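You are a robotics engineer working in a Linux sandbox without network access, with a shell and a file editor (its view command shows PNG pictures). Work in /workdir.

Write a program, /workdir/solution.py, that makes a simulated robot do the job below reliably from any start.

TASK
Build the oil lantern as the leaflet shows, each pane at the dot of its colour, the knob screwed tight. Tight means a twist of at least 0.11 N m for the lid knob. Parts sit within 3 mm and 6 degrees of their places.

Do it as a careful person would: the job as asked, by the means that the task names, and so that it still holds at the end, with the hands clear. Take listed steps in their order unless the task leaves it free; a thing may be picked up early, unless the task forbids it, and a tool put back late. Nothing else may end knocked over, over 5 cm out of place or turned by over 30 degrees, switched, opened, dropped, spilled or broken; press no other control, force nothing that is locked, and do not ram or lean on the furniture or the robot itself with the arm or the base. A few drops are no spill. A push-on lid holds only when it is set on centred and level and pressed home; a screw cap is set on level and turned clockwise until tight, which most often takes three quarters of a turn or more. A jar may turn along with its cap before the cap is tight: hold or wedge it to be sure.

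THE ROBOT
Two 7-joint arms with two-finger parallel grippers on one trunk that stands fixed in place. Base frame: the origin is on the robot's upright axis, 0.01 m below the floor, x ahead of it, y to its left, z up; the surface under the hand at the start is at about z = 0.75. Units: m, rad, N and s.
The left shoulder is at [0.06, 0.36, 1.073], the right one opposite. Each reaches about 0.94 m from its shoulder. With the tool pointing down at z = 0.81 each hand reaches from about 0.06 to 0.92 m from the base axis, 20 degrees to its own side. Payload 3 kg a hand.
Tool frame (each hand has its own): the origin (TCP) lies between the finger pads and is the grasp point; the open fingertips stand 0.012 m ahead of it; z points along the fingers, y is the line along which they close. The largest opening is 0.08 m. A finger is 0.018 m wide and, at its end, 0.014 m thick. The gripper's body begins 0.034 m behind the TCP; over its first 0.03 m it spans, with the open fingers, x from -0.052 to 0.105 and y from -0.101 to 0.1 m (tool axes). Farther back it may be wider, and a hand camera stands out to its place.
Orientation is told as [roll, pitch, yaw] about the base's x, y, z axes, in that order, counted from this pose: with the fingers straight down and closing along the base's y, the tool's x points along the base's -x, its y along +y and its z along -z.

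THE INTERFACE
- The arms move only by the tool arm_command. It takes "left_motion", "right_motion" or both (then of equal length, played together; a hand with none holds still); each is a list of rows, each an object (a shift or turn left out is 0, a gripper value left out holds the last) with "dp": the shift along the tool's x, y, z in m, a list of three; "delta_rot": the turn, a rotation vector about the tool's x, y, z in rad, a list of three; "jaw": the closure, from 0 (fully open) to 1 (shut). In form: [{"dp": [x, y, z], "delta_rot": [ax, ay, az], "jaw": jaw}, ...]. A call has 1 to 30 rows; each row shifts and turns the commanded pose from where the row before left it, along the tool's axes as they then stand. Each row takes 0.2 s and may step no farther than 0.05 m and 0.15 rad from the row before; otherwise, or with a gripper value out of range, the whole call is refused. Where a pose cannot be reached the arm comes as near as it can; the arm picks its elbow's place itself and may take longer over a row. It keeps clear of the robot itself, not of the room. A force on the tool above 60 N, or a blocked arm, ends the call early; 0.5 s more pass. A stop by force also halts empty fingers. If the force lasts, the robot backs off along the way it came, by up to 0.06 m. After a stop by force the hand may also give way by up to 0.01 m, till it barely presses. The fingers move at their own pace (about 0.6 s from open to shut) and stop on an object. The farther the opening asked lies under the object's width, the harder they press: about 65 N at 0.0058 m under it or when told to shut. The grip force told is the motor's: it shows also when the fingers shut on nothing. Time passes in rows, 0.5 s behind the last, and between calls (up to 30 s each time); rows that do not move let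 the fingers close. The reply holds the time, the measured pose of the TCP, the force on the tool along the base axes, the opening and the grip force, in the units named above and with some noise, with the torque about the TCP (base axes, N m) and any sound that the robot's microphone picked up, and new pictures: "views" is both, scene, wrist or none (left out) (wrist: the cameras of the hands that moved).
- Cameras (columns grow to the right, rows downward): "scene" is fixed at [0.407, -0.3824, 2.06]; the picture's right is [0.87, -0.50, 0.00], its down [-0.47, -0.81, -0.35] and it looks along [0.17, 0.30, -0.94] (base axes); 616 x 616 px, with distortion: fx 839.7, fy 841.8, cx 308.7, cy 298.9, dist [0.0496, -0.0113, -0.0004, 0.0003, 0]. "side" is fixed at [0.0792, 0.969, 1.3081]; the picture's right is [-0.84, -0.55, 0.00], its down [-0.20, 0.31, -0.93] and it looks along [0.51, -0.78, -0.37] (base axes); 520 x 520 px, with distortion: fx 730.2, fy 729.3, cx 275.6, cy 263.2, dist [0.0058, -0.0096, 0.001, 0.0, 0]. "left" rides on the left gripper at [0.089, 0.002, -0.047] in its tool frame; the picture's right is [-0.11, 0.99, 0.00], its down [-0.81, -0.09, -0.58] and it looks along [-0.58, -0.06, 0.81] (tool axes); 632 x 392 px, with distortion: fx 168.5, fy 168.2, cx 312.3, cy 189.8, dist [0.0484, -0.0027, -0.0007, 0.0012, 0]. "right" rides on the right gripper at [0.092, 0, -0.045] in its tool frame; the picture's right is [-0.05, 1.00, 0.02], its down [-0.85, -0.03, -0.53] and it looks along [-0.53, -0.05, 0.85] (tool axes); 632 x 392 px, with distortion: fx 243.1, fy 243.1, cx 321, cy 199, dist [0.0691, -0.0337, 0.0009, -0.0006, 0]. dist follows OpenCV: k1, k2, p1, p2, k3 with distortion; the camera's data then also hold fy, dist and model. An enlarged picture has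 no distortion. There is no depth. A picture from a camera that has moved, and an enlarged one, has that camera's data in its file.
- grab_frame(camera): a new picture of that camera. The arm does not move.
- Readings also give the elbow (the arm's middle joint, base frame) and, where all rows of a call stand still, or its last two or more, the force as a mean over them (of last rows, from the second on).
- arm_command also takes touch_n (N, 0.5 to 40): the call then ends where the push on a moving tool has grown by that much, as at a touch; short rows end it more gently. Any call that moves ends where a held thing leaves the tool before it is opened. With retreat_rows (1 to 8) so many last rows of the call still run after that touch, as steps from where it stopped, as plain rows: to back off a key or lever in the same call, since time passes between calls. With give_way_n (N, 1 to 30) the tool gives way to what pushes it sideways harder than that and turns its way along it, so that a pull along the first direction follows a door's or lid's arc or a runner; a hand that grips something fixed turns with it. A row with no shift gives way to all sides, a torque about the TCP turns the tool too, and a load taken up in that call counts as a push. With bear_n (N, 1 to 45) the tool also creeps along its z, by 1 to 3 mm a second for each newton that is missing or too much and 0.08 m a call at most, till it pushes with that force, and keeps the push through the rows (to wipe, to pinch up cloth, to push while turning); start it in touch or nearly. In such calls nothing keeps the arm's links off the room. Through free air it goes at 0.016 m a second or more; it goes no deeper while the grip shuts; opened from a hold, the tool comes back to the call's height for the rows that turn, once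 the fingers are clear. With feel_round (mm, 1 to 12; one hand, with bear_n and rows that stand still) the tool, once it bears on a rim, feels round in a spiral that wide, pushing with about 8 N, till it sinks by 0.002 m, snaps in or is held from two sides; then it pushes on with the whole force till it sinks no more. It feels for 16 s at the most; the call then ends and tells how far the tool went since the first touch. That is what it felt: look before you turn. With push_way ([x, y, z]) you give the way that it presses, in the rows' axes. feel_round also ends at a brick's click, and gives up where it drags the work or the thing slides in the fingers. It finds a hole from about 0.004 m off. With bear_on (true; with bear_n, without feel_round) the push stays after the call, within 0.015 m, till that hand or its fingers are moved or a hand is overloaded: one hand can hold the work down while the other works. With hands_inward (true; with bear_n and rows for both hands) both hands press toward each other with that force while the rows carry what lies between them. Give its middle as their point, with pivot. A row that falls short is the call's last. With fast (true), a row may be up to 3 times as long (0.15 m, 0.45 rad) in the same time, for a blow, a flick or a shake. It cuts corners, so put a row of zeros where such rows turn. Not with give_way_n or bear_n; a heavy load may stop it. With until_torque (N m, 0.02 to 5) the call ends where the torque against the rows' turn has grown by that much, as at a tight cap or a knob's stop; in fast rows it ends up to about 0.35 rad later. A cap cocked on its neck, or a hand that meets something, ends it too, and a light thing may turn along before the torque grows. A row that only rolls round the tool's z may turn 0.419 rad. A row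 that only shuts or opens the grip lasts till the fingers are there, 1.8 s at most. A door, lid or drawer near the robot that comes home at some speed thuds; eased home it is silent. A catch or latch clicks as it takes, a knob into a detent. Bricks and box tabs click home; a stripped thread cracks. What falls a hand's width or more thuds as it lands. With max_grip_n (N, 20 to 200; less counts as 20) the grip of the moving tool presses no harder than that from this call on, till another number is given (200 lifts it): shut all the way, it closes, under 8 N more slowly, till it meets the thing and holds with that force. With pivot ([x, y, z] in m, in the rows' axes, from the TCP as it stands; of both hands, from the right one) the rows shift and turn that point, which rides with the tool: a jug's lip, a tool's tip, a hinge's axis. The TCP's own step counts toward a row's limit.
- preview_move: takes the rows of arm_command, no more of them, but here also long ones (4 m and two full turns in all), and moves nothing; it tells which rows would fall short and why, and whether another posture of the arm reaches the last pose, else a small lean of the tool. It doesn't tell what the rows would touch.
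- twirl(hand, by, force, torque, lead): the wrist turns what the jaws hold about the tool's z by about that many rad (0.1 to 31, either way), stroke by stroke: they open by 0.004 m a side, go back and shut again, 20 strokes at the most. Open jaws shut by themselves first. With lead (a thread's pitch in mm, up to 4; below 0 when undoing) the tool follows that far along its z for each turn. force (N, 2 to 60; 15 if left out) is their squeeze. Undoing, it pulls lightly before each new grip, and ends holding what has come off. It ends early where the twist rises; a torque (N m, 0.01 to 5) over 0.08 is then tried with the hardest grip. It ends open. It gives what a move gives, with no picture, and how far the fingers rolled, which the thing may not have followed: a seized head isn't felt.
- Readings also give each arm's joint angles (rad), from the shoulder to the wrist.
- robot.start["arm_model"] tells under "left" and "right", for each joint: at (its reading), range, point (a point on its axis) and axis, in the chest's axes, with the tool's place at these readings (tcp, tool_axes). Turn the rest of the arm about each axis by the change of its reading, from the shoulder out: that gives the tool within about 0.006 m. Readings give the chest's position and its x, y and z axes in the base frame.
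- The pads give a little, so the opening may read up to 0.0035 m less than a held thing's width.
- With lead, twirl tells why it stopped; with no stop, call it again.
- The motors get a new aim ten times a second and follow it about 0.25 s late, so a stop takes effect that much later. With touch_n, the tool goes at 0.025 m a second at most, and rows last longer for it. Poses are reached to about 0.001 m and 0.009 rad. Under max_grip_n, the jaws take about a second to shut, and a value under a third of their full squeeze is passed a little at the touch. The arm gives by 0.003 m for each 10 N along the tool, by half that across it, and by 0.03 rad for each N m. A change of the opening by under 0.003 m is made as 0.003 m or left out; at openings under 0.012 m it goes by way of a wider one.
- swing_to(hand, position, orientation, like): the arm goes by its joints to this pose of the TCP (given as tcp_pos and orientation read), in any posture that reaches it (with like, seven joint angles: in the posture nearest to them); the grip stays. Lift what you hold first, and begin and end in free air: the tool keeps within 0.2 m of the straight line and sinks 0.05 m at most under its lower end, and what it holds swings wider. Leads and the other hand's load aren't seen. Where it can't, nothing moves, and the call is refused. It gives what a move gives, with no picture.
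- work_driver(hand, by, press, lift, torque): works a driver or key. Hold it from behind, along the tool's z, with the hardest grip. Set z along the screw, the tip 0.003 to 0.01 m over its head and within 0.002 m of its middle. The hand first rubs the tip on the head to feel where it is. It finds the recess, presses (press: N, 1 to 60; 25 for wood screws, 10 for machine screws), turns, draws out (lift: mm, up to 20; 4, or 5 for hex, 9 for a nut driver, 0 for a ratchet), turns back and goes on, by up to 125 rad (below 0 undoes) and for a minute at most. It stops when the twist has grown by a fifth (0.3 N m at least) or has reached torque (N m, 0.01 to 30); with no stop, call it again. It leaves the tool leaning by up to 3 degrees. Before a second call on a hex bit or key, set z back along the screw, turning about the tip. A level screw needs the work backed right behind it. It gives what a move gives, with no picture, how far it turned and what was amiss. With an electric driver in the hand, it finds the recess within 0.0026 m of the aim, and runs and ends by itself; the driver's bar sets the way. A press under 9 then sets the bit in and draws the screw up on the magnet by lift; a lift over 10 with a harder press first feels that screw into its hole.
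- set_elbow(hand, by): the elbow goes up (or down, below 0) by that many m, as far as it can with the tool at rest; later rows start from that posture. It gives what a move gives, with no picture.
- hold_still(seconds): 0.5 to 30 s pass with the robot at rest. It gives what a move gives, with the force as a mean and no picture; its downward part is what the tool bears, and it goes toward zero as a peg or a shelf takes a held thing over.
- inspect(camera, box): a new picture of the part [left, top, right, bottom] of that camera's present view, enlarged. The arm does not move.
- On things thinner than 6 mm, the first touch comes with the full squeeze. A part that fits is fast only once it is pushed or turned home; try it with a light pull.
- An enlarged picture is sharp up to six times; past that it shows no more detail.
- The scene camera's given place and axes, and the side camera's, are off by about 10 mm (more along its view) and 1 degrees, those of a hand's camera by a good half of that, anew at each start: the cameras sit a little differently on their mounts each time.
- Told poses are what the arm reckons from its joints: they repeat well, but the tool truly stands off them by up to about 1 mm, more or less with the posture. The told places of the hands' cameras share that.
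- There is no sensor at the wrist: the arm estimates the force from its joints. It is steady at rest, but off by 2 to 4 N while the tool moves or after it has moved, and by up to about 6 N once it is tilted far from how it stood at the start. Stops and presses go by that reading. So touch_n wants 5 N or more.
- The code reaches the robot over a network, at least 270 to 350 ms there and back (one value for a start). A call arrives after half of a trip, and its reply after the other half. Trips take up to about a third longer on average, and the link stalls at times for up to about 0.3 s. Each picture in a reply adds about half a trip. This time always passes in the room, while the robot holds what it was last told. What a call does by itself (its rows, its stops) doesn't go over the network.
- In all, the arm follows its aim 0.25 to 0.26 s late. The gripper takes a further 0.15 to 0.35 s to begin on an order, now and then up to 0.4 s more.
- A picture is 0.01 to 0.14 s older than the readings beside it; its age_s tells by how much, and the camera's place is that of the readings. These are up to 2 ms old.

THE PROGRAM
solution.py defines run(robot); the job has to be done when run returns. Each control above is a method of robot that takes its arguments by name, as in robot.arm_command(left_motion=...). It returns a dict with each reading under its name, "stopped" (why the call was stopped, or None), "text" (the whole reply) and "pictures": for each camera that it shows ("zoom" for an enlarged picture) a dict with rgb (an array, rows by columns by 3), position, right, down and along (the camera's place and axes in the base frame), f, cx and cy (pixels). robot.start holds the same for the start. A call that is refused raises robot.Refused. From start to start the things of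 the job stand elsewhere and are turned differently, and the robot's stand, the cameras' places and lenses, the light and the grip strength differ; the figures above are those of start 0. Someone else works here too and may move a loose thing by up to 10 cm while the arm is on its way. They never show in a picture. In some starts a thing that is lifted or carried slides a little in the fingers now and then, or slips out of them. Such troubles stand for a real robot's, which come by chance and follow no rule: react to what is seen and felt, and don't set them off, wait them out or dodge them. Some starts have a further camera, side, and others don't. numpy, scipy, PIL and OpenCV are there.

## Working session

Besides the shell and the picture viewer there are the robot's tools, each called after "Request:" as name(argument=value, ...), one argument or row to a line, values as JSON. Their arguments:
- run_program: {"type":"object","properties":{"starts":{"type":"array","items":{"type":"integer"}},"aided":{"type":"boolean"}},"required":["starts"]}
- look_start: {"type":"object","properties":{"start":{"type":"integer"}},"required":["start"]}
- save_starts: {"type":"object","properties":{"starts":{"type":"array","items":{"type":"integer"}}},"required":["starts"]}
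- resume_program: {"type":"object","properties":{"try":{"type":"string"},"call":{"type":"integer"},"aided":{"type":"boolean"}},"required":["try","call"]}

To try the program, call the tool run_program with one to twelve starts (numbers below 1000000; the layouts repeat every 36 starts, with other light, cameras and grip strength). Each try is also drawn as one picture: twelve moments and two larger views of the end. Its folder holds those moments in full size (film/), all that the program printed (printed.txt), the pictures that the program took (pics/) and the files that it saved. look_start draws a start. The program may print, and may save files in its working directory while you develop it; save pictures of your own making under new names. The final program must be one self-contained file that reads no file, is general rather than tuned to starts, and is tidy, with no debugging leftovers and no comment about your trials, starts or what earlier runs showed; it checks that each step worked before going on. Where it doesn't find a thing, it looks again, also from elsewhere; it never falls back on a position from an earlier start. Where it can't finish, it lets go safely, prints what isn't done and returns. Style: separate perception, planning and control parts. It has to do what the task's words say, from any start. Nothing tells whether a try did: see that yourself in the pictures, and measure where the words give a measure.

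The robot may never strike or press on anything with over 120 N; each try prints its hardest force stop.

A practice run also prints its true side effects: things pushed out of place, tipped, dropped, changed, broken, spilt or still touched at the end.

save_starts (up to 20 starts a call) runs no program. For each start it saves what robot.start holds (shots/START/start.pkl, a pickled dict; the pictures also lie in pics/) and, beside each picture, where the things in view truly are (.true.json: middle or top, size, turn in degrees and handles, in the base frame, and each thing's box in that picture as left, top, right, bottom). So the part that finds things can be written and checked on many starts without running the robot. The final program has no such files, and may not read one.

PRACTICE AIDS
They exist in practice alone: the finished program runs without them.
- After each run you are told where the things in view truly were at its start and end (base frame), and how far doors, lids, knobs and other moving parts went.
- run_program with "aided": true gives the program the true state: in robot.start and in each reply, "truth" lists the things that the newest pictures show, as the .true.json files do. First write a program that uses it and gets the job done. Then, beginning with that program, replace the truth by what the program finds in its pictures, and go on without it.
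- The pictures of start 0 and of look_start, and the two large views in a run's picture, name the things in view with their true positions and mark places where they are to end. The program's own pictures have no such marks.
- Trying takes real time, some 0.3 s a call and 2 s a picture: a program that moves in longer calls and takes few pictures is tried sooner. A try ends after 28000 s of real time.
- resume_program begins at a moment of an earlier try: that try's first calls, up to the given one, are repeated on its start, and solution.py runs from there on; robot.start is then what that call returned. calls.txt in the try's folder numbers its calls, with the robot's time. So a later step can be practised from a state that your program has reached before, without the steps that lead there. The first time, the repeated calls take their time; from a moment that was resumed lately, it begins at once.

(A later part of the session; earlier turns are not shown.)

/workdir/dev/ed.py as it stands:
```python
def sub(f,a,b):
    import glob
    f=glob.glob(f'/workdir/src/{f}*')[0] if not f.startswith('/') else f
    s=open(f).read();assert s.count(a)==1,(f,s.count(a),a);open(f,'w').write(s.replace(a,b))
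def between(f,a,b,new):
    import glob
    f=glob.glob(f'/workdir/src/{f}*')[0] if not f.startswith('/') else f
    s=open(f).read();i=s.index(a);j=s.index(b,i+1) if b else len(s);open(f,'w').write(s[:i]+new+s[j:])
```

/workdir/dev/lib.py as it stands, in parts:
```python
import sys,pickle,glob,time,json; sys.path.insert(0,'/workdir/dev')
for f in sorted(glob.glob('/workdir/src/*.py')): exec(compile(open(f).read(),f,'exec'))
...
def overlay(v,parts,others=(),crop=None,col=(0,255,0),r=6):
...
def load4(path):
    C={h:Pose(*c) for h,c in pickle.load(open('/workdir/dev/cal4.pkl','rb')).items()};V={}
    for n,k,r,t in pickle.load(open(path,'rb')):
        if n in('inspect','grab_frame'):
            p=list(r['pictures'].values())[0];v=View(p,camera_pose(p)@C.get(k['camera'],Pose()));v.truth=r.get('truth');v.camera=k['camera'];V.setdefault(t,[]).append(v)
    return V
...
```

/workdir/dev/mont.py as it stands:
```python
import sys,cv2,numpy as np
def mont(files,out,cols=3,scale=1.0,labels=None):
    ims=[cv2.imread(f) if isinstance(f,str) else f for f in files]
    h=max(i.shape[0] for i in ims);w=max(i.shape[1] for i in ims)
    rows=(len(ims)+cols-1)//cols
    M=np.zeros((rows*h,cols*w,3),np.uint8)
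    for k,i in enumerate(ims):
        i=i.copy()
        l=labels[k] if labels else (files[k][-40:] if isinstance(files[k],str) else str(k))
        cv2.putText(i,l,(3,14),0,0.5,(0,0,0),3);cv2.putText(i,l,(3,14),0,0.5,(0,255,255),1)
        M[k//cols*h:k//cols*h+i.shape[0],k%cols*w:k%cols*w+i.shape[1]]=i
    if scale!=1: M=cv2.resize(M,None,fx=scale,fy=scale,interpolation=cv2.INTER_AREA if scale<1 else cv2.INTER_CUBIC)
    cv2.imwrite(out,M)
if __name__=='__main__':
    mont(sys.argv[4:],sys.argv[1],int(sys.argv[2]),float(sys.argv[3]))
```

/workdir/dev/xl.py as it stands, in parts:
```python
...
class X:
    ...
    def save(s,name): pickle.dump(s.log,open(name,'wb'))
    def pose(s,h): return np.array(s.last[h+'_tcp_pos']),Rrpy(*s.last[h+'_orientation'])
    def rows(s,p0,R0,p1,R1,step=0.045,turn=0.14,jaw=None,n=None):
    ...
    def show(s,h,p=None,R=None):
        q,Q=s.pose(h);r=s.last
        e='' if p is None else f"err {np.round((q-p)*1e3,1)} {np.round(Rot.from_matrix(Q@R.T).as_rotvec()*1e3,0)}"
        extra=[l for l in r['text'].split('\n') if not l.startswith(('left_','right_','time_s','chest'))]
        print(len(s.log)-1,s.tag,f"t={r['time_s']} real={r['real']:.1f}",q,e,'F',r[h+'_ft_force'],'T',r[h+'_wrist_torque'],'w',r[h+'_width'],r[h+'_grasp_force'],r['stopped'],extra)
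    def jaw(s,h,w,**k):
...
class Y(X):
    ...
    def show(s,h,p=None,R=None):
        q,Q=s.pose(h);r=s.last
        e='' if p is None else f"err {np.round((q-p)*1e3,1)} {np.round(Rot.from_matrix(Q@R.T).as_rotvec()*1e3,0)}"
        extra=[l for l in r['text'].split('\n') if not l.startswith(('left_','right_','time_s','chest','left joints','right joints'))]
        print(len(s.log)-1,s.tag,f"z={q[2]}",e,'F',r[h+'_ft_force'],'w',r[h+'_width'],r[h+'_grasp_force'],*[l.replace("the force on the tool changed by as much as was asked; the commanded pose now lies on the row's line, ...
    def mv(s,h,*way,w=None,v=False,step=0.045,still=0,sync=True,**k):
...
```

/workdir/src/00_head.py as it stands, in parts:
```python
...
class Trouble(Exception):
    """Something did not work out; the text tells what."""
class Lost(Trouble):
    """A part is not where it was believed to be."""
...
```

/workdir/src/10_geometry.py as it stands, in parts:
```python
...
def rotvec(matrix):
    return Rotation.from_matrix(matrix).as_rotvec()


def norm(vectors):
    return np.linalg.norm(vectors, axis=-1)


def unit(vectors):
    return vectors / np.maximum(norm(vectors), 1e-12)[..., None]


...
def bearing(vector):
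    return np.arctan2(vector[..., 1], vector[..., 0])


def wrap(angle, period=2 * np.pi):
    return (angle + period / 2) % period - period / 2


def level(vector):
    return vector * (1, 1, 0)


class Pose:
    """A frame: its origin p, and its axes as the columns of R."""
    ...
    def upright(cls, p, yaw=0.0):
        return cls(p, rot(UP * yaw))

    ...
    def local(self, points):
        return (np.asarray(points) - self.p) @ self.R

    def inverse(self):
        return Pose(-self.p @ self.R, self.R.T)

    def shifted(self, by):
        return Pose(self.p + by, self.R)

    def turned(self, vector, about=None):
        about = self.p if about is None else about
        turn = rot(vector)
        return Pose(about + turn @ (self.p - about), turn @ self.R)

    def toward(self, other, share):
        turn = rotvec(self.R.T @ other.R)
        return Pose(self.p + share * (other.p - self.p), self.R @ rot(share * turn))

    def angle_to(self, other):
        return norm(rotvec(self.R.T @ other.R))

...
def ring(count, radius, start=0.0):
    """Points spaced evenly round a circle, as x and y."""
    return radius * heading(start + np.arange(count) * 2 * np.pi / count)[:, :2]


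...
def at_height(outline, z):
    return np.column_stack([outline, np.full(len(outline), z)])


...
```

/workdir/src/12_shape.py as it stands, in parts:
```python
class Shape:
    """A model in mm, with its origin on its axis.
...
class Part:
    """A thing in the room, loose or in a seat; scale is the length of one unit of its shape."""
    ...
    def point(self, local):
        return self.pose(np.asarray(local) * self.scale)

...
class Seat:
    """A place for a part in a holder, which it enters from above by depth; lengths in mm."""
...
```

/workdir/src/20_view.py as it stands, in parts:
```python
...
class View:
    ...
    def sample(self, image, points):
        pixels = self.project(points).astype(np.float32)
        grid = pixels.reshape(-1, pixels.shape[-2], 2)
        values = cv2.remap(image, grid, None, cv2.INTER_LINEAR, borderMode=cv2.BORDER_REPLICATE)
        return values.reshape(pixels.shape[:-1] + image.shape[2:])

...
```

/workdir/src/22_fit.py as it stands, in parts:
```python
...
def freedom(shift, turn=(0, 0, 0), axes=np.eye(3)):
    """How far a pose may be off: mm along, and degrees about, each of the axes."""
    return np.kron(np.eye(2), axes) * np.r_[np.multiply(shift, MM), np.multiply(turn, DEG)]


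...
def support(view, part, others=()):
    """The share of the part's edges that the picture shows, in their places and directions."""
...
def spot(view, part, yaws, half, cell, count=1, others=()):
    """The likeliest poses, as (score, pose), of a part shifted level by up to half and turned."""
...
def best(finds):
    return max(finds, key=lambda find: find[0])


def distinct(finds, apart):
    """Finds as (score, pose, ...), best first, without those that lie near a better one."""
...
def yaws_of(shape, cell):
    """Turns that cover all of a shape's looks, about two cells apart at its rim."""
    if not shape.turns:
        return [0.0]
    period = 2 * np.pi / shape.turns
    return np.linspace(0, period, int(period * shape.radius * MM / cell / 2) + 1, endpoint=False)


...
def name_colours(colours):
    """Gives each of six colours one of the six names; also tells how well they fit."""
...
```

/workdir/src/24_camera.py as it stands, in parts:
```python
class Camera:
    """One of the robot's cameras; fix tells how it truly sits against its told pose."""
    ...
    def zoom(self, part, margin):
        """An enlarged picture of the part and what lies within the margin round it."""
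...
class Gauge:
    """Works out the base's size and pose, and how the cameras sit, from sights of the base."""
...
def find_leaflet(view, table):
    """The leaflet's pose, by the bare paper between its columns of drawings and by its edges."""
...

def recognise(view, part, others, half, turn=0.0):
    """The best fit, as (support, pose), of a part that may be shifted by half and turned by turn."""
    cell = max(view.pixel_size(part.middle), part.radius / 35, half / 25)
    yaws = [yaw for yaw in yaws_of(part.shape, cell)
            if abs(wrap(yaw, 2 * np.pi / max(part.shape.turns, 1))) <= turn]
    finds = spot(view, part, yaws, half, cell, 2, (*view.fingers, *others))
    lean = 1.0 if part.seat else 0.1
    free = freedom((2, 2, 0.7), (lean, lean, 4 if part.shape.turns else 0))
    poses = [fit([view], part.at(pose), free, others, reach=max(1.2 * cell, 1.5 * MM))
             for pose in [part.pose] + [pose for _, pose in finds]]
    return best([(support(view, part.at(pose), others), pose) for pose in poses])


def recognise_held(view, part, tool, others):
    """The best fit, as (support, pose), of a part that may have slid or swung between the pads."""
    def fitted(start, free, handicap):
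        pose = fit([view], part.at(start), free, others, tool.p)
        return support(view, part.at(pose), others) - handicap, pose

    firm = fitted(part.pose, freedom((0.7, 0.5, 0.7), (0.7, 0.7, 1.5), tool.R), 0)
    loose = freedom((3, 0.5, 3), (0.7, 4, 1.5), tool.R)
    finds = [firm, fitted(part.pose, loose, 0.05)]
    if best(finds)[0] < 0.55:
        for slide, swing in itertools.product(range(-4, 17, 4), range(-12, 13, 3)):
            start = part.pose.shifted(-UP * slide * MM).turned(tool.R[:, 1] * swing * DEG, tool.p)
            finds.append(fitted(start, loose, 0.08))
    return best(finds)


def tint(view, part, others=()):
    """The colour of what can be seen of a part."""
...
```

```bash
cd /workdir; PYTHONPATH=dev python - <<'E'
from ed import *
sub('22','''    return np.linspace(0, period, int(period * shape.radius * MM / cell / 2) + 1, endpoint=False)
''','''    count = int(period * shape.radius * MM / cell / 2) + 1
    return wrap(np.arange(count) * period / count, period)
''')
sub('24','''    yaws = [yaw for yaw in yaws_of(part.shape, cell)
            if abs(wrap(yaw, 2 * np.pi / max(part.shape.turns, 1))) <= turn]
''','''    yaws = [yaw for yaw in yaws_of(part.shape, cell) if abs(yaw) <= turn]
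''')
E
cat > src/26_world.py <<'E'

class World:
    """What is known of the room: the table's height, the kit's parts and their seats."""

    def __init__(self):
        self.table = 0.74
        self.base, self.crown = Part("base", BASE), Part("crown", CROWN)
        self.dish, self.cup, self.candle = Part("dish", DISH), Part("cup", CUP), Part("candle", CANDLE)
        self.bowl, self.lid, self.knob = Part("bowl", BOWL), Part("lid", LID), Part("knob", KNOB)
        self.post_rack, self.pane_rack = Part("post rack", POST_RACK), Part("pane rack", PANE_RACK)
        self.leaflet = Part("leaflet", LEAFLET)
        self.slots = {rack: [Seat(rack, place, STOCKS[rack.shape].depth)
                             for place in STOCKS[rack.shape].places]
                      for rack in (self.post_rack, self.pane_rack)}
        self.posts = [Part("post", POST, seat=slot) for slot in self.slots[self.post_rack]]
        self.panes = [Part("pane", PANE, seat=slot) for slot in self.slots[self.pane_rack]]
        self.missing = [self.base, self.crown, self.post_rack, self.pane_rack, self.lid, self.cup,
                        self.bowl, self.dish, self.candle, self.knob]
        self.kit = self.missing + self.posts + self.panes
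        self.dots, self.clutter = [], np.zeros((0, 3))
        self.resize(1.04 * MM)

    def resize(self, scale):
        for part in self.kit:
            part.scale = scale
            if part.root in self.missing:
                part.pose = part.seat.pose if part.seat else Pose()

    def others(self, *parts):
        """All that has been found, but for these parts."""
        return [part for part in (*self.kit, self.leaflet)
                if part.pose and part.root not in self.missing and part not in parts]

    def load(self, holder):
        return [part for part in self.kit if part.seat and part.seat.holder is holder]

    def free(self, seats):
        return [seat for seat in seats if all(part.seat is not seat for part in self.kit)]

    def move(self, part, pose):
        """Notes a part's new pose; what it carries goes along."""
        for other in self.load(part):
            self.move(other, pose @ part.pose.inverse() @ other.pose)
        part.pose = Pose(pose.p, rot(rotvec(pose.R)))

    def looks(self, part):
        """The model to look for, a rack with what it holds, and the parts that may hide it."""
        model = part.at(part.pose)
        if part not in self.slots:
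            return model, self.others(part)
        empty = self.free(self.slots[part])
        filled = [outline for outline, slot in zip(STOCKS[part.shape].outlines, self.slots[part])
                  if slot not in empty]
        model.shape = Shape(part.shape.solids + filled, part.shape.marks, turns=2)
        return model, self.others(part, *self.load(part))

E
cat > src/30_plan.py <<'E'

# ---------------------------------------------------------------------------
# Planning
# ---------------------------------------------------------------------------

SAFE_HEIGHT = 130 * MM
# The hand without its fingers, as the low and high corners of boxes in the tool frame (mm).
HAND_BOXES = [[(-24, -105, -108), (24, 105, -31)], [(-56, -24, -84), (-20, 24, -39)],
              [(20, -23, -92), (114, 23, -36)], [(-88, -88, -150), (88, 88, -106)]]
# A finger's half width, thickness and stretch along the tool (mm), from its tip back.
FINGER_STEPS = [(9, 14, -7, 12), (10, 19, -15, -7), (10, 26, -33, -15)]

Plan = namedtuple("Plan", "cost hand part pinch grip seat")


def shoulder(hand):
    return np.array([0.06, 0.36 * HANDS[hand], 1.073])


def tool_pose(p, yaw=0.0, pitch=0.0):
    return Pose(p, rot(UP * yaw) @ rot(EY * pitch) @ DOWN)


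def parking(hand):
    return tool_pose((0.29, 0.53 * HANDS[hand], 1.05), 0.5 * HANDS[hand])


def tool_yaw(pose):
    turn = pose.R @ DOWN
    return np.arctan2(turn[1, 0] - turn[0, 1], turn[0, 0] + turn[1, 1])


def tool_tilt(pose):
    return np.pi - pose.lean


def roll(hand, pose):
    """About how far the last joint stands from the middle of its range."""
    return wrap(tool_yaw(pose) - bearing(pose.p - shoulder(hand)) + HANDS[hand] * np.pi / 4)


def wrist(hand, pose):
    return pose(0.088 * unit(level(pose.local(shoulder(hand)))) - 0.207 * UP)


def stretch(hand, pose):
    return norm(wrist(hand, pose) - shoulder(hand))


def posture_cost(hand, pose):
    """How awkward a pose and the way up from it are for the arm; infinite if out of reach."""
    reach, turn = max(stretch(hand, pose), stretch(hand, pose.shifted(0.1 * UP))), roll(hand, pose)
    if not 0.25 < reach < 0.714 or abs(turn) > 2.65 or pose.p[1] * HANDS[hand] < -0.3:
        return np.inf
    return (max(reach - 0.69, 0) / 0.02) ** 2 + (turn / 2.5) ** 4 + (tool_tilt(pose) / 0.4) ** 2


def lookout(camera, point, distance, turn=0.0, pitch=0.0):
    """The tool pose from which a hand's camera has the point straight ahead."""
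    tool = tool_pose((0, 0, 0), bearing(point - shoulder(camera.name)) + turn, pitch)
    return tool.shifted(point - (tool @ camera.mount)(UP * distance))


def symmetries(shape):
    count = shape.turns or 24
    return [Pose(R=rot(UP * 2 * np.pi * k / count)) for k in range(count)]


def opening(part, pinch):
    return pinch.width * part.scale + pinch.play * MM


def grips(part):
    """Ways to hold a part, as (cost, pinch, tool pose in the part's frame), the plainest first."""
    ways = []
    for pinch in PINCHES[part.shape]:
        for yaw, pitch in itertools.product(pinch.yaws, np.arange(-7, 8) * 7.5 * DEG):
            # The middle of the pads' ends lies on the part's axis, their lowest corner at the tips.
            corner = (4 * np.cos(pitch) + 9 * abs(np.sin(pitch))) * MM
            touch = np.array([0, pinch.aside, pinch.tips]) * part.scale + UP * corner
            ways.append((pinch.cost + pitch ** 2, pinch,
                         tool_pose(touch, yaw, pitch) @ Pose(-8 * MM * UP)))
    return sorted(ways, key=lambda way: way[0])


class Bulk:
    """The space that a hand takes up, with its jaws at an opening and with what it carries."""

    def __init__(self, hand, width, load=()):
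        boxes = [np.multiply(box, MM) for box in HAND_BOXES]
        for (half, thick, back, front), side in itertools.product(FINGER_STEPS, (-1, 1)):
            box = np.array([(-half, 0, back), (half, thick, front)]) * MM + EY * width / 2
            boxes.append(np.sort(box * (1, side, 1), axis=0))
        if len(load):
            boxes.append([load.min(0), load.max(0)])
        self.hand, self.boxes = hand, np.array(boxes)
        self.corners = np.vstack([list(itertools.product(*box.T)) for box in self.boxes])

    def balls(self, pose):
        """The middles of balls that cover the wrist and the end of the forearm, and their radius."""
        middle = wrist(self.hand, pose)
        back = unit(shoulder(self.hand) - middle)
        across = 0.05 * unit(np.cross(back, pose.R[:, 2]))
        return middle + np.array([across, -across, 0.11 * back]), 0.062

    def lowest(self, pose):
        middles, radius = self.balls(pose)
        return min(pose(self.corners)[:, 2].min(), middles[:, 2].min() - radius)

    def gaps(self, pose, points):
        """How far each of the points is from the hand."""
        local, (middles, radius) = pose.local(points)[:, None], self.balls(pose)
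        outside = local - np.clip(local, self.boxes[:, 0], self.boxes[:, 1])
        return np.minimum(norm(outside).min(1), norm(points[:, None] - middles).min(1) - radius)


class Room:
    """The things that a hand has to keep clear of: all in the world but the given parts."""

    FAR = 50 * MM

    def __init__(self, world, *without):
        parts = world.others(*without)
        self.table, self.clutter = world.table, world.clutter
        self.clouds = [part.cloud for part in parts]
        self.middles = np.array([part.middle for part in parts]).reshape(-1, 3)
        self.extents = np.array([part.extent for part in parts])
        self.margins = np.array([12 * MM * (part is world.leaflet) for part in parts])

    def gaps(self, bulk, pose):
        """The room left to each thing and to the table."""
        gaps = bulk.gaps(pose, self.middles) - self.extents
        for k in np.flatnonzero(gaps < self.FAR):
            gaps[k] = bulk.gaps(pose, self.clouds[k]).min()
        return np.append(gaps - self.margins, bulk.lowest(pose) - self.table)

    def cost(self, bulk, pose):
        gaps = self.gaps(bulk, pose)
        if gaps.min() <= 0:
            return np.inf
        gaps = gaps[gaps < self.FAR]
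        clutter = bulk.gaps(pose, self.clutter).min(initial=1.0)
        return (np.sum(np.exp(-gaps / (4 * MM)) + 0.3 * np.exp(-gaps / (15 * MM)))
                + 3 * np.exp(-max(clutter, 0) / (10 * MM)))

    def easiest(self, bulk, poses, limit=np.inf):
        """The cost and index of the best of these tool poses, if that is under the limit."""
        postures = [posture_cost(bulk.hand, pose) for pose in poses]
        choice = (np.inf, 0)
        for k in np.argsort(postures):
            if postures[k] < min(choice[0], limit):
                choice = min(choice, (postures[k] + self.cost(bulk, poses[k]), k))
        return choice

    def hover(self, bulk, pose):
        """The pose, raised till the hand is well over everything."""
        pose = pose.shifted(UP * max(self.table + SAFE_HEIGHT - bulk.lowest(pose), 0))
        while self.gaps(bulk, pose).min() < 25 * MM:
            pose = pose.shifted(10 * MM * UP)
        return pose

    def route(self, bulk, start, goal):
        """Poses that lead up from the start, across in free air, and down to the goal."""
        hand = bulk.hand
        turn = sum(sign * (roll(hand, pose) + bearing(pose.p - shoulder(hand)))
                   for sign, pose in ((1, goal), (-1, start)))
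        unturned = goal.turned(-UP * turn)
        length = norm(level(goal.p - start.p)) + 0.12 * (abs(turn) + start.angle_to(unturned))
        shares = np.linspace(0, 1, int(length / (35 * MM)) + 2)
        across = [start.toward(unturned, share).turned(UP * turn * share) for share in shares]
        height = max(start.p[2], goal.p[2])
        if length > 20 * MM:
            height = max(self.hover(bulk, Pose(level(pose.p) + UP * height, pose.R)).p[2]
                         for pose in across)
        return [Pose(level(pose.p) + UP * height, pose.R) for pose in across] + [goal]


class Planner:
    """Chooses which part goes where, by which hand and with which grip."""

    def __init__(self, world):
        self.world = world

    def direct(self, part, seat, limit=np.inf):
        """The best plan that takes the part to the seat in one go."""
        room, turns = Room(self.world, part), symmetries(part.shape)
        plan = Plan(limit, None, part, None, None, seat)
        for (cost, pinch, grip), hand in itertools.product(grips(part), HANDS):
            bulk, held = Bulk(hand, opening(part, pinch)), [turn @ grip for turn in turns]
            picks, places = ([end @ pose for pose in held] for end in (part.pose, seat.pose))
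            least = min(posture_cost(hand, pose) for pose in places)
            if cost + least < plan.cost:
                picking, k = room.easiest(bulk, picks, plan.cost - cost - least)
                if cost + picking < plan.cost:
                    cost += picking + room.easiest(bulk, places, plan.cost - cost - picking)[0]
                    if cost < plan.cost:
                        plan = Plan(cost, hand, part, pinch, held[k], seat)
        return plan

    def placing(self, bulk, part, grip, seat):
        """The cost and the turn with which a part in this grip goes best into the seat."""
        turns = symmetries(part.shape)
        cost, k = Room(self.world, part).easiest(bulk, [seat.pose @ turn @ grip for turn in turns])
        return cost, turns[k]

    def rests(self, part):
        """Free places where the part can be set down for a while."""
        world = self.world
        for rack, slots in world.slots.items():
            if STOCKS[rack.shape].shape is part.shape:
                return world.free(slots)
        table = Part("table", None, Pose(UP * world.table))
        taken = np.vstack([other.cloud for other in world.others(part)] + [world.clutter])
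        spots = [Pose((x, y, 0)) for x in np.arange(0.45, 0.66, 0.04)
                 for y in np.arange(-0.24, 0.25, 0.04)]
        finds = [(norm(level(taken) - spot.p).min() - part.radius, spot) for spot in spots]
        return [Seat(table, spot.p / MM, 0) for room, spot in distinct(finds, 0.12)[:4]
                if room > 15 * MM]

    def choose(self, wants):
        """The best next move toward one of the wants (part, seat), by way of a rest if need be."""
        plan = Plan(np.inf, *[None] * 5)
        for part, seat in wants:
            plan = min(plan, self.direct(part, seat, plan.cost), key=lambda plan: plan.cost)
        for part, seat in wants if plan.cost > 10 else ():
            for rest in self.rests(part):
                first = self.direct(part, rest, plan.cost - 8)
                if first.hand:
                    here, part.pose = part.pose, rest.pose
                    second, part.pose = self.direct(part, seat, plan.cost - 5 - first.cost), here
                    if second.hand:
                        plan = first._replace(cost=first.cost + second.cost + 5)
        if not plan.hand:
            raise Trouble(f"no hand can bring the {wants[0][0].name} to its place")
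        return plan

E
cat > src/40_arm.py <<'E'

# ---------------------------------------------------------------------------
# Control
# ---------------------------------------------------------------------------

FULL_OPENING = 80 * MM
# Under a push the commanded pose lies deeper than the tool, and the tool creeps outward (m/N).
SINKING, CREEP = 0.55 * MM, 0.11 * MM


def rows_between(start, end, step, turn_step=0.14):
    turn = rotvec(start.R.T @ end.R)
    count = int(max(norm(end.p - start.p) / step, norm(turn) / turn_step)) + 1
    return [{"dp": ((end.p - start.p) @ start.toward(end, k / count).R / count).tolist(),
             "delta_rot": (turn / count).tolist()} for k in range(count)]


class Arm:
    """One arm: its readings, its commanded pose (aim), and the part that it holds in its grip."""

    def __init__(self, robot, hand):
        self.robot, self.hand = robot, hand
        self.held = self.grip = self.pinch = None
        self.note(robot.start)
        self.aim = self.pose
        self.camera = Camera(robot, hand, self)

    def note(self, reply):
        position, angles, self.width, self.force, self.torque = (
            np.array(reply[f"{self.hand}_{name}"], float)
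            for name in ("tcp_pos", "orientation", "width", "ft_force", "wrist_torque"))
        self.pose = Pose(position, Rotation.from_euler("xyz", angles).as_matrix() @ DOWN)
        if self.held:
            self.held.pose = self.pose @ self.grip.inverse()
            if self.width < max(self.pinch.width * self.held.scale - 6 * MM, 1 * MM):
                part, self.held = self.held, None
                raise Lost(part)

    def bulk(self, width=None):
        load = self.grip.local(self.held.at(Pose()).cloud) if self.held else ()
        return Bulk(self.hand, self.width if width is None else width, load)

    def command(self, rows, **options):
        """Plays the rows; tells whether they were cut short."""
        for first in range(0, len(rows), 30):
            motion = {f"{self.hand}_motion": rows[first:first + 30]}
            reply = self.robot.arm_command(**motion, **options)
            try:
                self.note(reply)
            finally:
                if reply["stopped"]:
                    self.aim = self.pose
            if reply["stopped"]:
                return True
        return False

    def follow(self, poses, step=45 * MM, width=None, **options):
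        """Goes through the poses; tells whether it was stopped on the way."""
        rows = [row for start, end in zip([self.aim, *poses], poses)
                for row in rows_between(start, end, step)]
        if width is not None:
            rows[len(rows) // 2]["jaw"] = 1 - width / FULL_OPENING
        self.aim = poses[-1]
        return self.command(rows, **options)

    def move(self, *poses, **options):
        """Goes through the poses in free air."""
        if self.follow(poses, **options):
            raise Trouble(f"the {self.hand} hand met something on its way")
        off = norm(self.pose.p - self.aim.p) > 1.5 * MM or self.pose.angle_to(self.aim) > DEG
        self.aim = self.aim.toward(self.pose, 1.0 if off else 0.2)

    def settle(self, pose, within):
        """Goes to a nearby pose, and closer if need be."""
        for _ in range(4):
            self.move(pose, step=20 * MM)
            if norm(level(self.pose.p - pose.p)) < within:
                return
            self.aim = self.aim.toward(self.pose, 0.5)
        if norm(self.pose.p - pose.p) > 2 * MM:
            raise Trouble(f"the {self.hand} hand falls short")

    def touch(self, pose, step=3 * MM):
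        """Goes slowly toward the pose till it meets something; tells whether it did."""
        met = self.follow([pose], step, touch_n=6)
        if met:
            self.aim = Pose(level(pose.p) + UP * self.pose.p[2], pose.R)
        return met

    def feel(self, force, width):
        """Presses down and feels round for the way in."""
        self.command([{}, {}], bear_n=force, feel_round=width / MM,
                     push_way=(-UP @ self.aim.R).tolist())
        self.aim = self.pose

    def open(self, width):
        self.held = None
        self.command([{"jaw": 1 - min(width / FULL_OPENING, 1)}])

    def shut(self, part, pinch):
        """Grips the part, and makes sure that something of its width is between the pads."""
        self.command([{"jaw": 1}], max_grip_n=pinch.force)
        if not -3.5 * MM < self.width - pinch.width * part.scale < 1.5 * MM or self.width < MM:
            self.open(opening(part, pinch))
            raise Trouble(f"the grip missed the {part.name}")
        self.held, self.pinch, self.grip = part, pinch, part.pose.inverse() @ self.pose

E
cat > src/50_scout.py <<'E'

# ---------------------------------------------------------------------------
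# Job
# ---------------------------------------------------------------------------

SURE = 0.45
WORK_AREA = np.array([0.65, 0, 0]), np.array([0.36, 0.62])
# Sights of the base that tell how a hand's camera sits: distance, turn and pitch of the hand.
GAUGING = [(0.36, 0, 0.1), (0.26, 1.1, 0), (0.3, 2.0, 0), (0.2, 1.0, 0.55), (0.2, 0, 0.55),
           (0.26, 0, -0.1), (0.2, -1.0, 0.55), (0.3, -2.0, 0), (0.26, -1.1, 0)]
SEARCHING = [(0.5, 0.38), (0.76, 0.38), (0.74, 0.1), (0.5, 0.1)]


class Body:
    """The robot as a whole: moves one hand at a time through the room."""

    def __init__(self, robot, world):
        self.world, self.scene = world, Camera(robot, "scene")
        self.arms = {hand: Arm(robot, hand) for hand in HANDS}

    def carry(self, arm, goal, width=None):
        route = Room(self.world, arm.held).route(arm.bulk(width), arm.aim, goal)
        arm.move(*route, width=width)

    def park(self, but=None):
        for arm in self.arms.values():
            if arm is not but and norm(arm.aim.p - parking(arm.hand).p) > 20 * MM:
                self.carry(arm, parking(arm.hand))

    def go(self, arm, goal, width=None):
        self.park(but=arm)
        self.carry(arm, goal, width)

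    def look_from(self, arm, pose):
        """Takes the hand to a pose for a look, if that is in reach and in free air."""
        bulk = arm.bulk(FULL_OPENING)
        if (posture_cost(arm.hand, pose) == np.inf or Room(self.world).gaps(bulk, pose).min() < 40 * MM
                or bulk.lowest(pose) < self.world.table + SAFE_HEIGHT):
            return False
        self.go(arm, pose, FULL_OPENING)
        return True


class Scout:
    """Finds the parts and keeps track of them."""

    def __init__(self, body, world):
        self.body, self.world = body, world

    def get_bearings(self):
        self.body.park()
        self.find_base()
        self.survey()
        self.name_panes()

    def frames(self):
        """Whole pictures of the work area, first from the scene camera, then from the hands."""
        self.body.park()
        yield self.body.scene, self.body.scene.frame(), WORK_AREA
        for arm, (x, y) in itertools.product(self.body.arms.values(), SEARCHING):
            middle = np.array([x, y * HANDS[arm.hand], 0])
            pose = lookout(arm.camera, middle + UP * self.world.table, 0.36, pitch=0.15)
            if self.body.look_from(arm, pose):
                yield arm.camera, arm.camera.frame(), (middle, 0.22)

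    def sight_base(self, camera, guess, doubt):
        """A view of the base, its support there, and the base as it appears in it."""
        view = camera.zoom(guess, doubt + 5 * MM)
        sight = guess.middle - view.pose.p
        finds = [spot(view, guess.at(guess.pose.shifted(sight * share)), np.arange(-4, 5, 2) * DEG,
                      doubt, 2 * MM)[0] for share in np.linspace(-1, 1, 7) * doubt / 0.4]
        seen = guess.at(best(finds)[1])
        free = freedom((3, 3, norm(sight) * 30), (1, 1, 2), view.pose.R)
        for reach in (4 * MM, 1.5 * MM):
            seen.pose = fit([view], seen, free, reach=reach)
        return view, support(view, seen), seen

    def first_sight(self):
        world = self.world
        for camera, frame, (middle, half) in self.frames():
            if not camera.arm:
                world.leaflet.pose = find_leaflet(frame, world.table)
            guesses = [Part("base", BASE, Pose(middle + UP * world.table), scale * MM)
                       for scale in (0.94, 0.98, 1.02, 1.06, 1.1)]
            _, pose, guess = best([(*spot(frame, guess, yaws_of(BASE, 3 * MM), half, 3 * MM)[0], guess)
                                   for guess in guesses])
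            view, score, seen = self.sight_base(camera, guess.at(pose), 15 * MM)
            if score > SURE:
                return guess.at(pose), (camera, view, seen)
        raise Trouble("the base is not to be seen")

    def find_base(self):
        """Finds the base, its size and the colours of its dots, and gauges the cameras on it."""
        world, colours = self.world, []
        guess, sight = self.first_sight()
        gauge = Gauge(guess)
        world.missing.remove(world.base)

        def take_in(camera, view, seen):
            base = gauge.add(camera, view, seen)
            world.base.pose, world.table = base.pose, base.pose.p[2]
            world.resize(base.scale)
            spots = seen.point(DOTS[:, None] + at_height(ring(8, 3.5), 0))
            colours.append(np.median(view.sample(view.rgb, spots), axis=1) / camera.white)

        take_in(*sight)
        for arm in self.body.arms.values():
            before = len(colours)
            for way in GAUGING:
                if self.body.look_from(arm, lookout(arm.camera, world.base.middle, *way)):
                    doubt = (40 if len(colours) < before + 2 else 12) * MM
                    view, score, seen = self.sight_base(arm.camera, world.base, doubt)
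                    if score > SURE:
                        take_in(arm.camera, view, seen)
            if len(colours) < before + 4:
                raise Trouble(f"the {arm.hand} camera does not show the base well enough")
        world.dots = name_colours(np.median(colours, axis=0))[0]

    def survey(self):
        """Checks where the loose things are, and seeks those that are missing."""
        world = self.world
        for camera, frame, area in self.frames():
            if not camera.arm:
                world.leaflet.pose = find_leaflet(frame, world.table)
                for part in world.others(world.leaflet):
                    if not part.seat and not self.sees(camera, part, 8 * MM, keep=False):
                        world.missing.append(part)
            for part in [part for part in world.kit if part in world.missing]:
                self.seek(camera, frame, area, part)
            if not world.missing:
                return
        raise Trouble(f"the {world.missing[0].name} is not to be seen")

    def seek(self, camera, frame, area, part):
        """Takes a closer look at the places in a whole picture that look most like the part."""
        world = self.world
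        model, others = world.looks(part)
        model.pose = Pose.upright(area[0] + UP * world.table, part.pose.yaw)
        cell = np.clip(part.radius / 25, 1.6 * MM, 2.5 * MM)
        taken = level(np.vstack([other.cloud for other in others if other is not world.leaflet]))
        room = 0.8 * min(model.shape.high[:2]) * part.scale
        places = [pose for _, pose in spot(frame, model, yaws_of(model.shape, 1.5 * cell), area[1], cell, 20)
                  if norm(taken - level(pose.p)).min() > room]
        finds = [(SURE, None)]
        for pose in places[:5]:
            view = camera.zoom(model.at(pose), 20 * MM)
            finds.append(recognise(view, model.at(pose), others, 6 * MM, 20 * DEG))
            if finds[-1][0] > 0.7:
                break
        pose = best(finds)[1]
        if pose:
            world.move(part, pose)
            world.missing.remove(part)

    def sees(self, camera, part, half, turn=0.0, keep=True):
        """Whether the part is about where it is believed to be; keep notes where exactly."""
        model, others = self.world.looks(part)
        score, pose = recognise(camera.zoom(model, half + 4 * MM), model, others, half, turn)
        if score > SURE and keep:
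            self.world.move(part, pose)
        return score > SURE

    def locate(self, camera, part, turn=0.0):
        """Measures where a part is, after the thing that it stands in."""
        root = part.root
        if not (self.sees(camera, root, 8 * MM, 15 * DEG) or self.sees(camera, root, 25 * MM, np.pi)):
            raise Lost(root)
        if part is not root and not self.sees(camera, part, 5 * MM, turn):
            raise Lost(part)

    def check_grip(self, arm):
        """Measures how the held part sits in the hand."""
        part = arm.held
        view = arm.camera.zoom(part, 12 * MM)
        part.pose = arm.pose @ arm.grip.inverse()
        score, pose = recognise_held(view, part, arm.pose, self.world.others(part))
        if score > SURE / 2:
            part.pose, arm.grip = pose, pose.inverse() @ arm.pose

    def name_panes(self):
        """Tells the panes' colours, from above and from a few sides."""
        world, rack = self.world, self.world.pane_rack

        def tints(camera):
            view = camera.zoom(world.looks(rack)[0], 10 * MM)
            return [tint(view, pane, world.others(pane)) for pane in world.panes]

        colours = [tints(self.body.scene)]
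        arm = min(self.body.arms.values(), key=lambda arm: norm(rack.pose.p - shoulder(arm.hand)))
        for turn in (-0.7, 0, 0.7):
            if self.body.look_from(arm, lookout(arm.camera, rack.middle, 0.33, turn, -0.15)):
                if self.sees(arm.camera, rack, 40 * MM, 5 * DEG):
                    colours.append(tints(arm.camera))
        for pane, colour in zip(world.panes, name_colours(np.median(colours, axis=0))[0]):
            pane.name = f"{colour} pane"

E
cat > src/60_job.py <<'E'

def misplacement(part, seat):
    """How far (m) and by what angle a part is off its seat."""
    turns = [seat.pose @ turn for turn in symmetries(part.shape)]
    angle = part.pose.lean if len(turns) > 6 else min(map(part.pose.angle_to, turns))
    return norm(part.pose.p - seat.pose.p), angle


class Builder:
    """Takes the leaflet's steps in their order."""

    TRIES = 6

    def __init__(self, robot):
        self.world = World()
        self.body, self.planner = Body(robot, self.world), Planner(self.world)
        self.scout = Scout(self.body, self.world)
        self.steps, self.tight = [], False

    def read_steps(self):
        """For each step, its parts with the seats that each may take."""
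        world, base = self.world, self.world.base
        sockets = [Seat(base, socket, TENON, bearing(socket)) for socket in SOCKETS]
        sockets.sort(key=lambda seat: -seat.pose.p[0])
        sides = {f"{colour} pane": Seat(base, (a + b) / 2, POST_HEIGHT + 12, bearing(b - a))
                 for colour, a, b in zip(world.dots, SOCKETS, np.roll(SOCKETS, -1, 0))}
        return [{world.dish: [Seat(base, UP * RECESS_FLOOR, BASE_TOP - RECESS_FLOOR)]},
                {world.cup: [Seat(world.dish, UP * 3, 12)]},
                {world.candle: [Seat(world.cup, UP * 2.8, 19.6)]},
                {post: sockets for post in world.posts},
                {pane: [sides[pane.name]] for pane in world.panes},
                {world.crown: [Seat(base, UP * (BASE_TOP + POST_HEIGHT), 12.4)]},
                {world.bowl: [Seat(world.crown, UP * -0.4, 10.5)]},
                {world.lid: [Seat(world.bowl, UP * 15.8, 5.8)]},
                {world.knob: [Seat(world.lid, UP * 28, 4.6)]}]

    def wants(self):
        """The parts of the first step that is not done, each with a free seat."""
        for step in self.steps:
            wants = [(part, self.world.free(seats)[0]) for part, seats in step.items()
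                     if part.seat not in seats]
            if wants:
                return wants
        return []

    def build(self):
        self.scout.get_bearings()
        self.steps = self.read_steps()
        self.assemble()

    def assemble(self):
        while self.wants():
            self.persist(self.advance)
        self.body.park()

    def persist(self, action):
        for tries_left in reversed(range(self.TRIES)):
            try:
                return action()
            except Lost as lost:
                lost.part.seat = None
                self.world.missing.append(lost.part)
                if not tries_left:
                    raise
            except Trouble:
                if not tries_left:
                    raise

    def advance(self):
        """Brings one part to its seat, or nearer to it."""
        if self.world.missing:
            self.scout.survey()
        plan = self.approach(self.planner.choose(self.wants()))
        arm = self.body.arms[plan.hand]
        self.take(arm, plan)
        self.put(arm, plan.seat)

    def approach(self, plan):
        """Brings the hand over the part; plans anew if a look from there shows it to lie otherwise."""
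        part = plan.part
        for _ in range(3):
            arm, width, believed = self.body.arms[plan.hand], opening(part, plan.pinch), part.pose
            self.body.go(arm, Room(self.world).hover(arm.bulk(width), believed @ plan.grip), width)
            self.scout.locate(arm.camera, part, np.pi)
            if norm(part.pose.p - believed.p) < 6 * MM and part.pose.angle_to(believed) < 5 * DEG:
                return plan
            plan = self.planner.choose([want for want in self.wants() if want[0] is part])
        raise Trouble(f"the {part.name} cannot be measured")

    def take(self, arm, plan):
        part, width = plan.part, opening(plan.part, plan.pinch)
        clear = UP * ((part.shape.high[2] - plan.pinch.tips) * part.scale + 8 * MM)
        self.body.go(arm, (part.pose @ plan.grip).shifted(clear))
        if not self.scout.sees(arm.camera, part, 4 * MM, 5 * DEG):
            raise Trouble(f"the {part.name} has moved")
        goal = part.pose @ plan.grip
        arm.settle(goal.shifted(clear - 4 * MM * UP), 0.8 * MM)
        if arm.touch(goal, 5 * MM) and arm.pose.p[2] > goal.p[2] + 1.5 * MM:
            raise Trouble(f"the fingers met something over the {part.name}")
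        arm.shut(part, plan.pinch)
        depth, part.seat = part.seat.depth if part.seat else 0, None
        arm.move(arm.aim.shifted(UP * (depth + 6) * part.scale), step=8 * MM)

    def put(self, arm, seat):
        part, width = arm.held, opening(arm.held, arm.pinch)
        self.scout.check_grip(arm)
        cost, turn = self.planner.placing(Bulk(arm.hand, width), part, arm.grip, seat)

        def goal(height):
            return (seat.pose @ turn @ arm.grip).shifted(UP * height)

        mouth = seat.depth * part.scale
        self.body.go(arm, Room(self.world, part).hover(arm.bulk(), goal(mouth + 30 * MM)))
        if seat.holder.shape:
            self.scout.locate(arm.camera, seat.holder, np.pi)
        self.scout.check_grip(arm)
        for _ in range(4):
            self.body.go(arm, goal(mouth + 15 * MM))
            if seat.holder.shape:
                self.scout.sees(arm.camera, seat.holder, 3 * MM)
            self.scout.check_grip(arm)
            arm.settle(goal(mouth + 2 * MM), 0.25 * MM)
            arm.touch(goal(-3 * MM))
            if arm.pose.p[2] > goal(2 * MM).p[2]:
                arm.feel(10, 3 * MM)
            if arm.pose.p[2] < goal(2 * MM).p[2]:
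                break
        else:
            raise Trouble(f"the {part.name} does not go in")
        arm.open(width)
        arm.move(arm.aim.shifted(UP * 35 * MM), step=12 * MM)
        part.pose = seat.pose @ turn
        part.seat = seat if seat.holder.shape else None
        if not self.scout.sees(arm.camera, part, 5 * MM, 15 * DEG):
            raise Lost(part)
        shift, angle = misplacement(part, seat)
        if shift > 2.5 * MM or angle > 5 * DEG:
            part.seat = None
            raise Trouble(f"the {part.name} does not sit right")


def run(robot):
    Builder(robot).build()
E
cat > dev/wrap.py <<'E'
"""dev wrapper: logs + overlays + snapshots"""
import sys,os,pickle,time,traceback,glob
sys.path.insert(0,'/workdir/dev')
import lib as L
from lib import np,cv2,MM,DEG
class Log:
    n=0;t=0;truth=[];k=0;robot=None;views=[]
def log(*a): print(f'{Log.n:3d} {Log.t:5.0f}',*a,file=Log.f,flush=True)
class Proxy:
    def __getattr__(s,name):
        if name.startswith('__'): raise AttributeError(name)
        f=getattr(Log.robot,name)
        if name in('start','Refused'): return f
        def g(**k):
            r=f(**k);Log.n+=1;Log.t=r.get('time_s',Log.t)
            if r.get('truth') and r.get('pictures'): Log.truth=r['truth']
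            if name not in('inspect','grab_frame'):
                h='left' if 'left_motion' in k else 'right'
                extra=[l.replace("the force on the tool changed by as much as was asked; the commanded pose now lies on the row's line, as far along as the tool got",'touch') for l in r['text'].split('\n') if not l.startswith(('left_','right_','time_s','chest','left joints','right joints'))]
                if extra: log('   !',h,r.get(h+'_tcp_pos'),r.get(h+'_ft_force'),r.get(h+'_width'),*extra)
            return r
        return g
def hook(owner,name,after,before=None):
    f=getattr(owner,name)
    def g(*a,**k):
        if before: before(*a,**k)
        t=time.process_time()
        try: r=f(*a,**k)
        except L.Trouble as e:
            if not hasattr(e,'told'): e.told=1;log('TROUBLE',name,e)
            raise
        Log.dt=time.process_time()-t
        if after: after(r,*a,**k)
        return r
    setattr(owner,name,g)
def terr(part):
    key=part.name if 'pane' in part.name or 'rack' in part.name else {'lid':'pierced','candle':'votive'}.get(part.name,part.name)
    C=[np.array(t['centre']) for t in Log.truth if key in t['name']]
    if not C: return ''
    c=min(C,key=lambda c:L.norm(c-part.middle));return 'true'+str(((part.point((0,0,(part.shape.low[2]+part.shape.high[2])/2))-c)/MM).round(1))
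def shown(kind,r,view,part,others,**extra):
    Log.k+=1;p=part.at(r[1])
    log(f'  #{Log.k} {kind} {part.name} {r[0]:.2f} d{((p.pose.p-part.pose.p)/MM).round(1)} r{(L.rotvec(p.pose.R@part.pose.R.T)/DEG).round(1)}',terr(p),f'{Log.dt:.1f}s')
    im=L.overlay(view,[p],others);cv2.putText(im,f'{part.name} {r[0]:.2f}',(5,im.shape[0]-8),0,0.6,(0,255,255),2);cv2.imwrite(f'ov/{Log.k}.jpg',im)
    kept,view.kept=view.kept,{}
    pickle.dump((kind,view,(part.name,part.pose,part.scale,bool(part.seat),len(part.shape.solids)),[(o.name,o.pose,o.scale) for o in others],r,extra,terr(p)),open(f'ov/{Log.k}.pkl','wb'));view.kept=kept
def install():
    hook(L,'recognise',lambda r,v,p,o,*a:shown('see',r,v,p,o,args=a))
    hook(L,'recognise_held',lambda r,v,p,t,o:shown('held',r,v,p,o,tool=t))
    hook(L.Scout,'sight_base',lambda r,s,c,g,d:shown('gauge '+c.name,(r[1],r[2].pose),r[0],g,()))
    hook(L.Scout,'find_base',lambda r,s:log('BASE',s.world.base.pose.p,round(s.world.base.scale*1e3,4),[round(t['size'][0]/.1418,3) for t in Log.robot.start.get('truth',[]) if 'crown' in t['name']],s.world.dots,[(c.fix.p/MM,L.rotvec(c.fix.R)/DEG) for c in [a.camera for a in s.body.arms.values()]]))
    hook(L.Scout,'name_panes',lambda r,s:log('PANES',[(p.name,terr(p)) for p in s.world.panes]))
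    hook(L.Planner,'choose',lambda p,s,w:log(f'PLAN {p.part.name} {p.hand} cost {p.cost:.1f} w{p.pinch.width} tilt {L.tool_tilt(p.part.pose@p.grip)/DEG:.0f} roll {L.roll(p.hand,p.part.pose@p.grip):.1f} at {p.part.pose.p} -> {p.seat.holder.name} {Log.dt:.1f}s'))
    hook(L.Arm,'settle',lambda r,a,p,w:log('   settle',((a.pose.p-p.p)/MM).round(1),(L.rotvec(a.pose.R@p.R.T)/DEG).round(1)))
    hook(L.Arm,'shut',lambda r,a,p,*x,**k:log('   shut',p.name,(a.width/p.scale).round(1)))
    hook(L,'misplacement',lambda r,p,s:log('PLACED',p.name,((p.pose.p-s.pose.p)/MM).round(1),round(r[1]/DEG,1)))
    def snap(b,*a): pickle.dump((b,Log.k),open(f'snap/{Log.n}.pkl','wb'));log('---')
    hook(L.Builder,'advance',None,snap)
    if hasattr(L.Builder,'tighten'): hook(L.Builder,'tighten',None,snap)
def run(robot,resume=None,job=None):
    Log.robot=robot;Log.f=open('log.txt','w');os.makedirs('ov',exist_ok=True);os.makedirs('snap',exist_ok=True);install();t=time.time()
    try:
        if resume:
            b,Log.k=pickle.load(open(f'/workdir/runs/{resume[0]}/snap/{resume[1]}.pkl','rb'));Log.n=resume[1]
            (job or L.Builder.assemble)(b)
        elif job: job(L.Builder(Proxy()))
        else: L.run(Proxy())
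        log('END')
    except Exception: log(traceback.format_exc())
    log('real',round(time.time()-t),'cpu',round(time.process_time()));print(' '*3000)
E
cat > solution.py <<'E'
import sys; sys.path.insert(0,'/workdir/dev')
import wrap
def job(b):
    try: b.scout.get_bearings();b.steps=b.read_steps()
    finally: wrap.pickle.dump((b,wrap.Log.k),open(f'snap/{wrap.Log.n}.pkl','wb'))
def run(robot): wrap.run(robot,job=job)
E
cd dev; python -c "import lib; w=lib.World(); print([(p.name,len(p.shape.cloud)) for p in w.kit], len(lib.LEAFLET.cloud))"
```

```text
[('base', 543), ('crown', 450), ('post rack', 448), ('pane rack', 445), ('lid', 425), ('cup', 229), ('bowl', 369), ('dish', 269), ('candle', 152), ('knob', 216), ('post', 486), ('post', 486), ('post', 486), ('post', 486), ('post', 486), ('post', 486), ('pane', 220), ('pane', 220), ('pane', 220), ('pane', 220), ('pane', 220), ('pane', 220)] 2201
```

Request:
run_program(
  starts=[4],
  aided=true,
)

```text
start 4: the program ran to its end; ended at 118 s after 53 calls; force stops 0; side effects: none; picture: runs/017_start4/film.png
truly, at the start (base frame, m): grooved post middle [0.64, 0.15, 0.798], turned -158.0 degrees; grooved post middle [0.63, 0.102, 0.798], turned -31.0 degrees; grooved post middle [0.686, 0.141, 0.798], turned 62.0 degrees; grooved post middle [0.676, 0.093, 0.798], turned 169.0 degrees; grooved post middle [0.732, 0.132, 0.798], turned -171.0 degrees; grooved post middle [0.722, 0.084, 0.798], turned 84.0 degrees; red pane middle [0.623, -0.267, 0.783], turned -127.0 degrees; orange pane middle [0.569, -0.227, 0.783], turned -127.0 degrees; yellow pane middle [0.516, -0.187, 0.783], turned 53.0 degrees; green pane middle [0.542, -0.207, 0.783], turned -127.0 degrees; blue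 pane middle [0.596, -0.247, 0.783], turned -127.0 degrees; purple pane middle [0.65, -0.287, 0.783], turned 53.0 degrees; drip dish middle [0.801, 0.047, 0.746], turned -101.0 degrees; candle cup middle [0.685, 0.204, 0.75], turned 24.0 degrees; votive candle middle [0.8, -0.356, 0.755], turned 47.0 degrees; lantern crown middle [0.497, -0.344, 0.744], turned -115.0 degrees
truly, at the end (base frame, m): grooved post middle [0.64, 0.15, 0.798], turned -158.0 degrees; grooved post middle [0.63, 0.102, 0.798], turned -31.0 degrees; grooved post middle [0.686, 0.141, 0.798], turned 62.0 degrees; grooved post middle [0.676, 0.093, 0.798], turned 169.0 degrees; grooved post middle [0.732, 0.132, 0.798], turned -171.0 degrees; grooved post middle [0.722, 0.084, 0.798], turned 84.0 degrees; red pane middle [0.623, -0.267, 0.783], turned -127.0 degrees; orange pane middle [0.569, -0.227, 0.783], turned -127.0 degrees; yellow pane middle [0.516, -0.187, 0.783], turned 53.0 degrees; green pane middle [0.542, -0.207, 0.783], turned -127.0 degrees; blue pane middle [0.596, -0.247, 0.783], turned -127.0 degrees; purple pane middle [0.65, -0.287, 0.783], turned 53.0 degrees; drip dish middle [0.801, 0.047, 0.746], turned -101.0 degrees; candle cup middle [0.685, 0.204, 0.75], turned 24.0 degrees; votive candle middle [0.8, -0.356, 0.755], turned 47.0 degrees; lantern crown middle [0.497, -0.344, 0.744], turned -115.0 degrees
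```

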